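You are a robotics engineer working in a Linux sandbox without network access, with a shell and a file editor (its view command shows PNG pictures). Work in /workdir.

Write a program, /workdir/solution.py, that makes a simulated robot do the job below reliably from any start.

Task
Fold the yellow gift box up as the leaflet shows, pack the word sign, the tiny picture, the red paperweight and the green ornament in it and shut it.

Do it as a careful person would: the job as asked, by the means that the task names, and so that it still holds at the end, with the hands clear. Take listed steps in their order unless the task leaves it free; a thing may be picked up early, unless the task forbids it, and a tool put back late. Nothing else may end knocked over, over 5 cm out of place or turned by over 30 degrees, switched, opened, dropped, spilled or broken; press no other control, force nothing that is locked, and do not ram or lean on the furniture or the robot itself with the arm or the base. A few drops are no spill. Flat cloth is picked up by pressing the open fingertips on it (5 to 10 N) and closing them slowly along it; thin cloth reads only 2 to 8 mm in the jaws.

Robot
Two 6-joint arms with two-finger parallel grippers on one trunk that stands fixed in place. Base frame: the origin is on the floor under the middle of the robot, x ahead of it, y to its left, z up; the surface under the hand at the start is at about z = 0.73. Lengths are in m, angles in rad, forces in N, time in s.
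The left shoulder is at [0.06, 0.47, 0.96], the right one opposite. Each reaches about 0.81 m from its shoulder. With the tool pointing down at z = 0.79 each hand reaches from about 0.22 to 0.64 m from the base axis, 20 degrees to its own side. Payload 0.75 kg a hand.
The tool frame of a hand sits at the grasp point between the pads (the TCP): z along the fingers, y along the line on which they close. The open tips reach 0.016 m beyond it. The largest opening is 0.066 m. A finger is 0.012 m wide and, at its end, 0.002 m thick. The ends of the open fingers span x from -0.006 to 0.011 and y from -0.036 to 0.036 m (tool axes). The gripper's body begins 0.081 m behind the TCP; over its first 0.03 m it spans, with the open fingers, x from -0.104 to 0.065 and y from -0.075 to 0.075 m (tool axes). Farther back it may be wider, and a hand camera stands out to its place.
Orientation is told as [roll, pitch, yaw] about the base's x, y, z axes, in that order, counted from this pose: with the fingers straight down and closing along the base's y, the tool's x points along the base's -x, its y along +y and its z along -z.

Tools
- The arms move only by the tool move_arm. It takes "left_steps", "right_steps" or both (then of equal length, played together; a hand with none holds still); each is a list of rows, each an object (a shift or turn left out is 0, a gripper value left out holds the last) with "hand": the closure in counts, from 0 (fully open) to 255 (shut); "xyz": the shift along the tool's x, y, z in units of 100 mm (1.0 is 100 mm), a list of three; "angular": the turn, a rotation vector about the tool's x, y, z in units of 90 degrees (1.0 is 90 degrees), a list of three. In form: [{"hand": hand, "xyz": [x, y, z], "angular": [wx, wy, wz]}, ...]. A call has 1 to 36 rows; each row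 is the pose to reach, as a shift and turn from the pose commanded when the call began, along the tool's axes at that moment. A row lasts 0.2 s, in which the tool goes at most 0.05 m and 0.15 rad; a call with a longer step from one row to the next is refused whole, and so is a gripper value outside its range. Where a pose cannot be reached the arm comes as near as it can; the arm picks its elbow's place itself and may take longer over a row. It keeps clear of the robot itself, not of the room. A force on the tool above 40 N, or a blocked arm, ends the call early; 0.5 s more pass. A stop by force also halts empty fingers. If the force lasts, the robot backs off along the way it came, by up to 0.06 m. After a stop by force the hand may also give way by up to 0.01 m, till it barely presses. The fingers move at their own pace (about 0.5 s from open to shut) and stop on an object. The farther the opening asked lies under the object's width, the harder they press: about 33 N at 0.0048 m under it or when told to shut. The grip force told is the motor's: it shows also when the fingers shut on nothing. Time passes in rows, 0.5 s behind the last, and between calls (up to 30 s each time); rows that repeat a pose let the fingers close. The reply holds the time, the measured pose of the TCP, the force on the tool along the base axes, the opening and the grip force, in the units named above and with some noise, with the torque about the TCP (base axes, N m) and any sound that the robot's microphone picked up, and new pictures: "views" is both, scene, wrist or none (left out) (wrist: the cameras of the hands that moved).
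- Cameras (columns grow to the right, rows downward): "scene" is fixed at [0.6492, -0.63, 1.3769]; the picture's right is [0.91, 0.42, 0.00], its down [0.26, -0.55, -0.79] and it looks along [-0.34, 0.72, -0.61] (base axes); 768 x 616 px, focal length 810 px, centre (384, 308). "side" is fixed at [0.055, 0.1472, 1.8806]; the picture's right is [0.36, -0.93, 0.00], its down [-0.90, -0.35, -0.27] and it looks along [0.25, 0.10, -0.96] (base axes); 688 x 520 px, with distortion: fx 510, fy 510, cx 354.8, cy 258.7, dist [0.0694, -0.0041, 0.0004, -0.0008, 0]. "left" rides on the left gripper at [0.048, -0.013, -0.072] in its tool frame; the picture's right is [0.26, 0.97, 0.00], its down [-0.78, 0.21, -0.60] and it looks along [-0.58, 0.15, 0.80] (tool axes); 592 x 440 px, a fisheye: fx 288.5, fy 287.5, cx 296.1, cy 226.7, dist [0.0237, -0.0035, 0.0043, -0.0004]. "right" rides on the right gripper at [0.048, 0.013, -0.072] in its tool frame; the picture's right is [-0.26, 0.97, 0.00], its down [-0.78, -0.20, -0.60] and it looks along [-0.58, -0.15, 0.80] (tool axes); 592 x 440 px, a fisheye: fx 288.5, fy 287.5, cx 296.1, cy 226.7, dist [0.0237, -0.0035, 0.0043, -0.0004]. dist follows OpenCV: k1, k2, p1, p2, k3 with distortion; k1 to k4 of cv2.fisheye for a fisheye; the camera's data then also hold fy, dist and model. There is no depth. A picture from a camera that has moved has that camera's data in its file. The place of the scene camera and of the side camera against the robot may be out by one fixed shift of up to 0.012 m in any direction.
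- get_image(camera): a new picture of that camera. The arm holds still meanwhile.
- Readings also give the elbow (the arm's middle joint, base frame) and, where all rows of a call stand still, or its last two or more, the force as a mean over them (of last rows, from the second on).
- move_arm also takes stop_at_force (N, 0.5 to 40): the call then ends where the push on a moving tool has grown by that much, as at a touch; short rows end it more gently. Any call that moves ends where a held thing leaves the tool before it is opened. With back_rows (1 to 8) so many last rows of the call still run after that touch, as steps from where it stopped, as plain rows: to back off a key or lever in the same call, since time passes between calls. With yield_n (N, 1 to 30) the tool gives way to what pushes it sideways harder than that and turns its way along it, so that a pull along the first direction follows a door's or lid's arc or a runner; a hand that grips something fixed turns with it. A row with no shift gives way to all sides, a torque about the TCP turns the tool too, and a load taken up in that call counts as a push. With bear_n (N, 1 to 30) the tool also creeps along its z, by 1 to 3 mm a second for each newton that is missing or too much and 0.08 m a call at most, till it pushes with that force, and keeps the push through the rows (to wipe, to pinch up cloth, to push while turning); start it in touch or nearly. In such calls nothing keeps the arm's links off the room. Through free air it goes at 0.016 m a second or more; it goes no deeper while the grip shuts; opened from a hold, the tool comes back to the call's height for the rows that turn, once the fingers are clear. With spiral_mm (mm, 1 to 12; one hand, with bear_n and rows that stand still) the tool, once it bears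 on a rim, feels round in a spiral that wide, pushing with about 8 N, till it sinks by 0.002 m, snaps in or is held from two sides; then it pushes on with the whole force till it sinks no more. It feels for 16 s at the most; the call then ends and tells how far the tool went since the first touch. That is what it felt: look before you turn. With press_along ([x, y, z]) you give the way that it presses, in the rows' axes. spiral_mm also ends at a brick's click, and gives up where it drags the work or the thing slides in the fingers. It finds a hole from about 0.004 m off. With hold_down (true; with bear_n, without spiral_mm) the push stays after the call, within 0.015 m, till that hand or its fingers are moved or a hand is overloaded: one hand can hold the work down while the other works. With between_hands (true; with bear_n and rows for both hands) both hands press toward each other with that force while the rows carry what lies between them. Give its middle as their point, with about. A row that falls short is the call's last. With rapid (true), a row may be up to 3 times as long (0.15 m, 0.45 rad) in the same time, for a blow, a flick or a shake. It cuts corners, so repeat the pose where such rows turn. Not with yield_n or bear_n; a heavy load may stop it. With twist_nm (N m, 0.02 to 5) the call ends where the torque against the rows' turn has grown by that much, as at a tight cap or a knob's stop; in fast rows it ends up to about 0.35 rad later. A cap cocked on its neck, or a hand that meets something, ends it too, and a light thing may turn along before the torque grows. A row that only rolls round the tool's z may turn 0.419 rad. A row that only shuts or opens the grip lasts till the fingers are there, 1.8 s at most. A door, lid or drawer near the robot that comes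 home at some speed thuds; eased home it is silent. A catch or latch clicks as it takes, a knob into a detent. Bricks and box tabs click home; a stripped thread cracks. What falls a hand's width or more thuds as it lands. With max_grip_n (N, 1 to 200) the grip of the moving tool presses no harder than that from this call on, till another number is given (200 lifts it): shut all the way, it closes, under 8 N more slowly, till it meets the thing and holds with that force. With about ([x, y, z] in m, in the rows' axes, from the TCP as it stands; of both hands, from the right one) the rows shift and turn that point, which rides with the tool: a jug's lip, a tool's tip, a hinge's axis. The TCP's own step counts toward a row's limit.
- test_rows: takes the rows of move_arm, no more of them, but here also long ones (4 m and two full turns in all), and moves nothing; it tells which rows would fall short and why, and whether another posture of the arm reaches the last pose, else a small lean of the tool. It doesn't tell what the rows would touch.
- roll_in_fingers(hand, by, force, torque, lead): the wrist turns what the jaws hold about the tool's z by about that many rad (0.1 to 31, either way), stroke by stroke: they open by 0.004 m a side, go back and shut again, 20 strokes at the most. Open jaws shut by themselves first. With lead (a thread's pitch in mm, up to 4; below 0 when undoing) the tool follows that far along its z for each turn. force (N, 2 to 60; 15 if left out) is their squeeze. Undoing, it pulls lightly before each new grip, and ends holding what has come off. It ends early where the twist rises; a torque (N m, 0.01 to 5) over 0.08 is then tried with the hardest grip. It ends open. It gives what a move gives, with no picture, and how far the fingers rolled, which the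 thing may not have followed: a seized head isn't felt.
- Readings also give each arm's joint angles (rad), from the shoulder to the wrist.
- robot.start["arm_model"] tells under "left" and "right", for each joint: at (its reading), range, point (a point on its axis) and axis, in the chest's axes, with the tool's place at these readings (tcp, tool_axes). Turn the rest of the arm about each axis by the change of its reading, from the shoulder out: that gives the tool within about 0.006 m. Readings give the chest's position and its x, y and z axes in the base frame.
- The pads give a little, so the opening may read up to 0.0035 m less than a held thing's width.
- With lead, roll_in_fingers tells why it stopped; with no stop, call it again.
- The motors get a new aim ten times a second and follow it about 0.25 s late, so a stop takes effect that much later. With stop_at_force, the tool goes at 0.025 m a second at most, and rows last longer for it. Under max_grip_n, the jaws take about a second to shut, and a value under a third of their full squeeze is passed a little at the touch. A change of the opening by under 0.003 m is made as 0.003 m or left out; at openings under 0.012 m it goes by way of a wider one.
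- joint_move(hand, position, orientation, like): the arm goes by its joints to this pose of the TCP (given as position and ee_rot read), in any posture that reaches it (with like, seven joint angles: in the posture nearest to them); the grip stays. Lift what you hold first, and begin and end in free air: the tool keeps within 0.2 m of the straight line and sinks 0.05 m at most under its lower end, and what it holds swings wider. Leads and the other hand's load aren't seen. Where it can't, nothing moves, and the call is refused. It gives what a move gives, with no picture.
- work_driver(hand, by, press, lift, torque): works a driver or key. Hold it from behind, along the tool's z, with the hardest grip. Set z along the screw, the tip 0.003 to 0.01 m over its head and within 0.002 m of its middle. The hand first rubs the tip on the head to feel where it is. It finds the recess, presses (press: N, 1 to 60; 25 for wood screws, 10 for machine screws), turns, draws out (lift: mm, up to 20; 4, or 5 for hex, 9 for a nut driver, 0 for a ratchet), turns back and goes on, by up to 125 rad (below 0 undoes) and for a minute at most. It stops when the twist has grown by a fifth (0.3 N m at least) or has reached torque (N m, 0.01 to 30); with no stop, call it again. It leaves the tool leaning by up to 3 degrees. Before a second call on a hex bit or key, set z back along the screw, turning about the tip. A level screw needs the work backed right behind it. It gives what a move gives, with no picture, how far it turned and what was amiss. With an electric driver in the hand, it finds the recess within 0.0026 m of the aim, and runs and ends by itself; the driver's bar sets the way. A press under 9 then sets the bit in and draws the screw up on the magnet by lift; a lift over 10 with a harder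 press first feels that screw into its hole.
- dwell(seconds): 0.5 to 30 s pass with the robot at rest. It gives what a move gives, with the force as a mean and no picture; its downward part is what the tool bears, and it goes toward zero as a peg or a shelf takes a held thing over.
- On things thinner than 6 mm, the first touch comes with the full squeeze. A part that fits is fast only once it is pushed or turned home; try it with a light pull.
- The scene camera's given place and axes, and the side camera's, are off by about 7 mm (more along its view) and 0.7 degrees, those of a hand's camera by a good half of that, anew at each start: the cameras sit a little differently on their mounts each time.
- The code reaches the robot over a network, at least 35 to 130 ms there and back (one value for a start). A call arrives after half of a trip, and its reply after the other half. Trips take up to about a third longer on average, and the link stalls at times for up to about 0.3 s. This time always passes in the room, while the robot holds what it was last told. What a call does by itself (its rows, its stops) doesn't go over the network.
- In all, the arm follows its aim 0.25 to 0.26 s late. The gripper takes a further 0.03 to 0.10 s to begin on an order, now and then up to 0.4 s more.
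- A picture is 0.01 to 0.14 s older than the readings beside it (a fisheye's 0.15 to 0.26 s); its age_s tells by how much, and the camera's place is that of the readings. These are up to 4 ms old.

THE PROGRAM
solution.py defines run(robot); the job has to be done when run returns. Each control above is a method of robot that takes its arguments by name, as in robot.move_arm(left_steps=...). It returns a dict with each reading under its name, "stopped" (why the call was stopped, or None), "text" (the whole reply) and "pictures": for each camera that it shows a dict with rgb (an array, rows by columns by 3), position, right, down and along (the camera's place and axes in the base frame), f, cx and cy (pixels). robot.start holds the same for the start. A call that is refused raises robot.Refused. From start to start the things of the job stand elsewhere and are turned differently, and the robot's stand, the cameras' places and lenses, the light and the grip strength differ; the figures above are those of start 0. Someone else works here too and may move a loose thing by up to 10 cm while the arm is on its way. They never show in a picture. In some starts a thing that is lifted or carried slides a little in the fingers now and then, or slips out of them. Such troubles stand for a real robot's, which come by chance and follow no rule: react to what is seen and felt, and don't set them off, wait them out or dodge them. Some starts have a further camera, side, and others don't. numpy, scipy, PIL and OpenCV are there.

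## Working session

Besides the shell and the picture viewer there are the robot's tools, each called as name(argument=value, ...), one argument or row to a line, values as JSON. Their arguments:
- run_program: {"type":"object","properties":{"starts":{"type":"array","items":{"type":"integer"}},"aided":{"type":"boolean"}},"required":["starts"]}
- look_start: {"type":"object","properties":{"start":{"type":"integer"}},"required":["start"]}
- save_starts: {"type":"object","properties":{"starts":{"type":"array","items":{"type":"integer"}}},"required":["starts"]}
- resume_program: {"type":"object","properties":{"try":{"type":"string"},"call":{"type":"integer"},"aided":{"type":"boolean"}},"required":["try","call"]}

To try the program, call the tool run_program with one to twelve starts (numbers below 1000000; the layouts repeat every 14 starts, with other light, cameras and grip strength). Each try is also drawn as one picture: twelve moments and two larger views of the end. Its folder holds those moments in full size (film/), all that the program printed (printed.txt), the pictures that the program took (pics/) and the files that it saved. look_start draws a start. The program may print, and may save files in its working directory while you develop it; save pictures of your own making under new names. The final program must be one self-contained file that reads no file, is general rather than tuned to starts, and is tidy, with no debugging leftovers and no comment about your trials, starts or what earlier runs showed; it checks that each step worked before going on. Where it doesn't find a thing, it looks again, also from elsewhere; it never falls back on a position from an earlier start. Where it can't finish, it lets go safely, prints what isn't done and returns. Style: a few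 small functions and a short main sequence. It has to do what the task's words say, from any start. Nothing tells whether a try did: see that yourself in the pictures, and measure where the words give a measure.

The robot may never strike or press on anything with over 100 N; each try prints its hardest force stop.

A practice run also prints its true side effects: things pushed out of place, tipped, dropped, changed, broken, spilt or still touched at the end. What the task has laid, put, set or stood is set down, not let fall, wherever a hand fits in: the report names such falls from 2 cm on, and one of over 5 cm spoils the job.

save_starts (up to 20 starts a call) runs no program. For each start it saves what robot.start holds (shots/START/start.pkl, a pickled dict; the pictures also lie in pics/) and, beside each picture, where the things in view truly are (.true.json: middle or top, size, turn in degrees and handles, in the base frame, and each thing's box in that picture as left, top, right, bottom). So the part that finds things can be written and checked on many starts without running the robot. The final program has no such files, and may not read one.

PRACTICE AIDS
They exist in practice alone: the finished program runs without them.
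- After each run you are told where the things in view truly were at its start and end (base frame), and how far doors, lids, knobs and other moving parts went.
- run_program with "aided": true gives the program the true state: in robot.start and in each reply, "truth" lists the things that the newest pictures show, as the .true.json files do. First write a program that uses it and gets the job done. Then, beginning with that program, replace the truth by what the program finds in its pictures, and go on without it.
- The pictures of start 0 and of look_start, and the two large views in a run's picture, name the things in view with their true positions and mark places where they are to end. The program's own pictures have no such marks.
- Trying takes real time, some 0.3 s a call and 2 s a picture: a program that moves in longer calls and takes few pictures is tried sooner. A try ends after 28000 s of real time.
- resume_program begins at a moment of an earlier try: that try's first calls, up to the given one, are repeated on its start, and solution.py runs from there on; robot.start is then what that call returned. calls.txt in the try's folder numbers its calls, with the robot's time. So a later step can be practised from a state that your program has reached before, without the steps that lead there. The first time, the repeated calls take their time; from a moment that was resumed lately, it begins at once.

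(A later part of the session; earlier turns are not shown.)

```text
truly, at the start (base frame, m): yellow gift box middle [0.392, 0.174, 0.731], turned -21.0 degrees; word sign middle [0.552, -0.026, 0.75], turned -42.0 degrees; yellow gift box inside top [0.393, 0.176, 0.733], turned -21.0 degrees; tiny picture middle [0.616, -0.106, 0.748], turned -56.0 degrees; red paperweight middle [0.474, -0.089, 0.751], turned -34.0 degrees; green ornament middle [0.537, -0.16, 0.75], turned -68.0 degrees; yellow gift box left side middle [0.294, 0.212, 0.731], turned to 0.0 degrees (shut 90.0, open 0.0); yellow gift box back wall middle [0.424, 0.259, 0.731], turned to -0.0 degrees (shut 90.0, open 0.0); yellow gift box left back ear middle [0.326, 0.295, 0.731], turned to 0.0 degrees (shut 90.0, open 0.0); yellow gift box front wall middle [0.36, 0.09, 0.731], turned to -0.0 degrees (shut 90.0, open 0.0); yellow gift box left front ear middle [0.262, 0.126, 0.731], turned to 0.0 degrees (shut 90.0, open 0.0); yellow gift box wall top middle [0.352, 0.069, 0.731], turned to -0.0 degrees (shut 90.0, open 0.0); yellow gift box right side middle [0.491, 0.137, 0.731], turned to 0.0 degrees (shut 90.0, open 0.0); yellow gift box inner wall middle [0.344, 0.048, 0.731], turned to 0.0 degrees (shut 90.0, open 0.0); yellow gift box right back ear middle [0.522, 0.221, 0.731], turned to 0.0 degrees (shut 90.0, open 0.0); yellow gift box lid middle [0.454, 0.338, 0.731], turned to 0.0 degrees (shut 90.0, open 0.0)
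truly, at the end (base frame, m): yellow gift box middle [0.304, 0.069, 0.731], turned -41.0 degrees; word sign middle [0.272, 0.068, 0.744], turned 138.0 degrees; yellow gift box inside top [0.305, 0.071, 0.733], turned -41.0 degrees; tiny picture middle [0.299, 0.109, 0.742], turned -41.0 degrees; red paperweight middle [0.325, 0.029, 0.745], turned -130.0 degrees; green ornament middle [0.35, 0.07, 0.744], turned 59.0 degrees; yellow gift box left back ear middle [0.3, 0.162, 0.751], turned to 89.3 degrees (shut 90.0, open 0.0); yellow gift box left lid wing middle [0.246, 0.126, 0.753], turned to 91.2 degrees (shut 90.0, open 0.0); yellow gift box left side middle [0.239, 0.125, 0.751], turned to 89.7 degrees (shut 90.0, open 0.0); yellow gift box back wall middle [0.351, 0.124, 0.751], turned to 87.1 degrees (shut 90.0, open 0.0); yellow gift box lid middle [0.309, 0.075, 0.767], turned to 95.8 degrees (shut 90.0, open 0.0); yellow gift box right back ear middle [0.396, 0.079, 0.751], turned to 89.3 degrees (shut 90.0, open 0.0); yellow gift box left front ear middle [0.214, 0.058, 0.751], turned to 89.5 degrees (shut 90.0, open 0.0); yellow gift box wall top middle [0.26, 0.018, 0.771], turned to 82.5 degrees (shut 90.0, open 0.0); yellow gift box lid flap middle [0.265, 0.024, 0.749], turned to 82.6 degrees (shut 90.0, open 0.0); yellow gift box inner wall middle [0.262, 0.021, 0.752], turned to 97.1 degrees (shut 90.0, open 0.0)
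truly, parts that move: yellow gift box left side turns from 90 (shut) to 0 (open) degrees: 0 at the start, -0.1 to 157 on the way, 89.7 at the end; yellow gift box back wall turns from 90 (shut) to 0 (open) degrees: -0 at the start, -4.4 to 90.7 on the way, 87.1 at the end; yellow gift box left back ear turns from 90 (shut) to 0 (open) degrees: 0 at the start, -67.6 to 158.9 on the way, 89.3 at the end; yellow gift box front wall turns from 90 (shut) to 0 (open) degrees: -0 at the start, -0.4 to 91.2 on the way, 89.3 at the end; yellow gift box left front ear turns from 90 (shut) to 0 (open) degrees: 0 at the start, -67.7 to 155.8 on the way, 89.5 at the end; yellow gift box wall top turns from 90 (shut) to 0 (open) degrees: -0 at the start, -0.4 to 92.4 on the way, 82.5 at the end; yellow gift box right side turns from 90 (shut) to 0 (open) degrees: 0 at the start, 0 to 158.2 on the way, 89.7 at the end; yellow gift box inner wall turns from 90 (shut) to 0 (open) degrees: 0 at the start, -0.1 to 109.8 on the way, 97.1 at the end
right side: there is no place where both hands reach the box
left back ear: a hand was stopped by force

start 136: the program ran to its end; ended at 3353 s after 1103 calls; force stops 0; side effects: none; picture: runs/097_start136/film.png
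truly, at the start (base frame, m): yellow gift box middle [0.384, 0.079, 0.731], turned -34.0 degrees; word sign middle [0.606, -0.049, 0.75], turned -56.0 degrees; yellow gift box inside top [0.385, 0.08, 0.733], turned -34.0 degrees; tiny picture middle [0.65, -0.141, 0.748], turned -70.0 degrees; red paperweight middle [0.516, -0.092, 0.751], turned -48.0 degrees; green ornament middle [0.561, -0.176, 0.75], turned -82.0 degrees; yellow gift box left side middle [0.296, 0.137, 0.731], turned to 0.0 degrees (shut 90.0, open 0.0); yellow gift box front wall middle [0.334, 0.004, 0.731], turned to -0.0 degrees (shut 90.0, open 0.0); yellow gift box left front ear middle [0.246, 0.061, 0.731], turned to 0.0 degrees (shut 90.0, open 0.0); yellow gift box left back ear middle [0.346, 0.211, 0.731], turned to 0.0 degrees (shut 90.0, open 0.0); yellow gift box back wall middle [0.434, 0.154, 0.731], turned to -0.0 degrees (shut 90.0, open 0.0); yellow gift box wall top middle [0.321, -0.015, 0.731], turned to -0.0 degrees (shut 90.0, open 0.0); yellow gift box inner wall middle [0.308, -0.034, 0.731], turned to 0.0 degrees (shut 90.0, open 0.0); yellow gift box right front ear middle [0.42, -0.055, 0.731], turned to 0.0 degrees (shut 90.0, open 0.0); yellow gift box right side middle [0.471, 0.02, 0.731], turned to 0.0 degrees (shut 90.0, open 0.0); yellow gift box right back ear middle [0.52, 0.095, 0.731], turned to 0.0 degrees (shut 90.0, open 0.0)
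truly, at the end (base frame, m): yellow gift box middle [0.312, 0.075, 0.731], turned -41.0 degrees; word sign middle [0.28, 0.07, 0.744], turned -46.0 degrees; yellow gift box inside top [0.313, 0.076, 0.733], turned -41.0 degrees; tiny picture middle [0.308, 0.117, 0.742], turned -45.0 degrees; red paperweight middle [0.333, 0.032, 0.745], turned 137.0 degrees; green ornament middle [0.362, 0.074, 0.744], turned 19.0 degrees; yellow gift box left back ear middle [0.308, 0.167, 0.751], turned to 89.4 degrees (shut 90.0, open 0.0); yellow gift box left lid wing middle [0.255, 0.131, 0.753], turned to 96.5 degrees (shut 90.0, open 0.0); yellow gift box left side middle [0.247, 0.131, 0.751], turned to 89.7 degrees (shut 90.0, open 0.0); yellow gift box back wall middle [0.359, 0.129, 0.751], turned to 87.1 degrees (shut 90.0, open 0.0); yellow gift box lid middle [0.316, 0.08, 0.767], turned to 95.8 degrees (shut 90.0, open 0.0); yellow gift box right back ear middle [0.404, 0.084, 0.751], turned to 89.6 degrees (shut 90.0, open 0.0); yellow gift box left front ear middle [0.221, 0.065, 0.751], turned to 89.5 degrees (shut 90.0, open 0.0); yellow gift box wall top middle [0.267, 0.024, 0.771], turned to 80.9 degrees (shut 90.0, open 0.0); yellow gift box lid flap middle [0.272, 0.03, 0.749], turned to 82.0 degrees (shut 90.0, open 0.0); yellow gift box inner wall middle [0.269, 0.027, 0.752], turned to 99.2 degrees (shut 90.0, open 0.0)
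truly, parts that move: yellow gift box left side turns from 90 (shut) to 0 (open) degrees: 0 at the start, -0.2 to 157 on the way, 89.7 at the end; yellow gift box front wall turns from 90 (shut) to 0 (open) degrees: -0 at the start, -0.1 to 91.5 on the way, 89.4 at the end; yellow gift box left front ear turns from 90 (shut) to 0 (open) degrees: 0 at the start, -67.6 to 156.5 on the way, 89.5 at the end; yellow gift box left back ear turns from 90 (shut) to 0 (open) degrees: 0 at the start, -67.6 to 143.1 on the way, 89.4 at the end; yellow gift box back wall turns from 90 (shut) to 0 (open) degrees: -0 at the start, -0.5 to 90.7 on the way, 87.1 at the end; yellow gift box wall top turns from 90 (shut) to 0 (open) degrees: -0 at the start, -0.1 to 92.3 on the way, 80.9 at the end; yellow gift box inner wall turns from 90 (shut) to 0 (open) degrees: 0 at the start, 0 to 110 on the way, 99.2 at the end; yellow gift box right front ear turns from 90 (shut) to 0 (open) degrees: 0 at the start, -45.8 to 147.3 on the way, 89.5 at the end
tiny picture: it is not in the hand
tiny picture: it is not in the hand
lid: the box is not where it was
```

```bash
cd /workdir && cmp solution.py runs/097_start136/solution.py && echo same && python3 -c "
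import cv2,numpy as np
I=[cv2.imread(f'runs/097_start{k}/film.png')[400:600,995:1245] for k in (114,128,129,130,131,132,133,134,135,136)]
cv2.imwrite('pics/m.png',cv2.resize(np.vstack([np.hstack(I[:5]),np.hstack(I[5:])]),None,fx=1.5,fy=1.5))"
```

```text
same
```

View /workdir/pics/m.png

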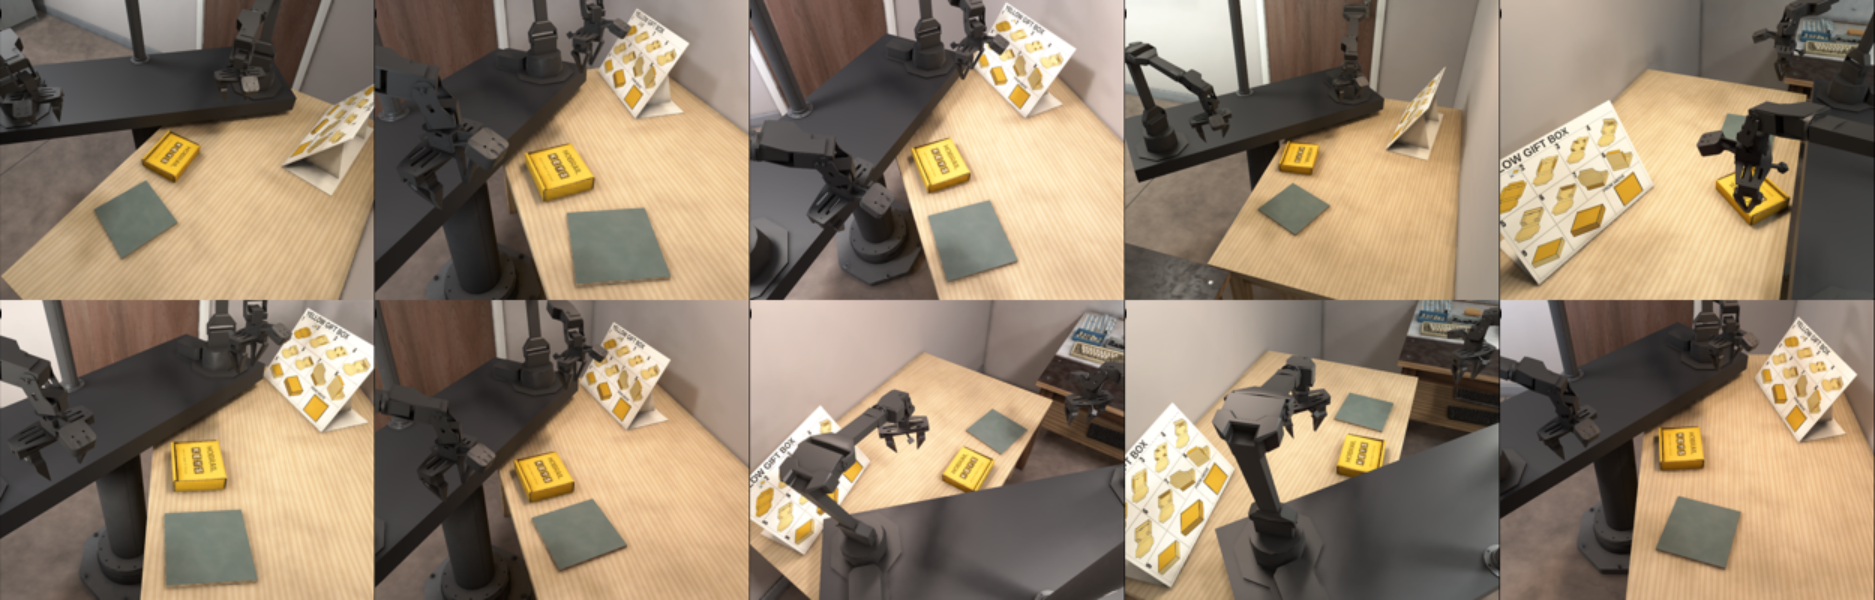

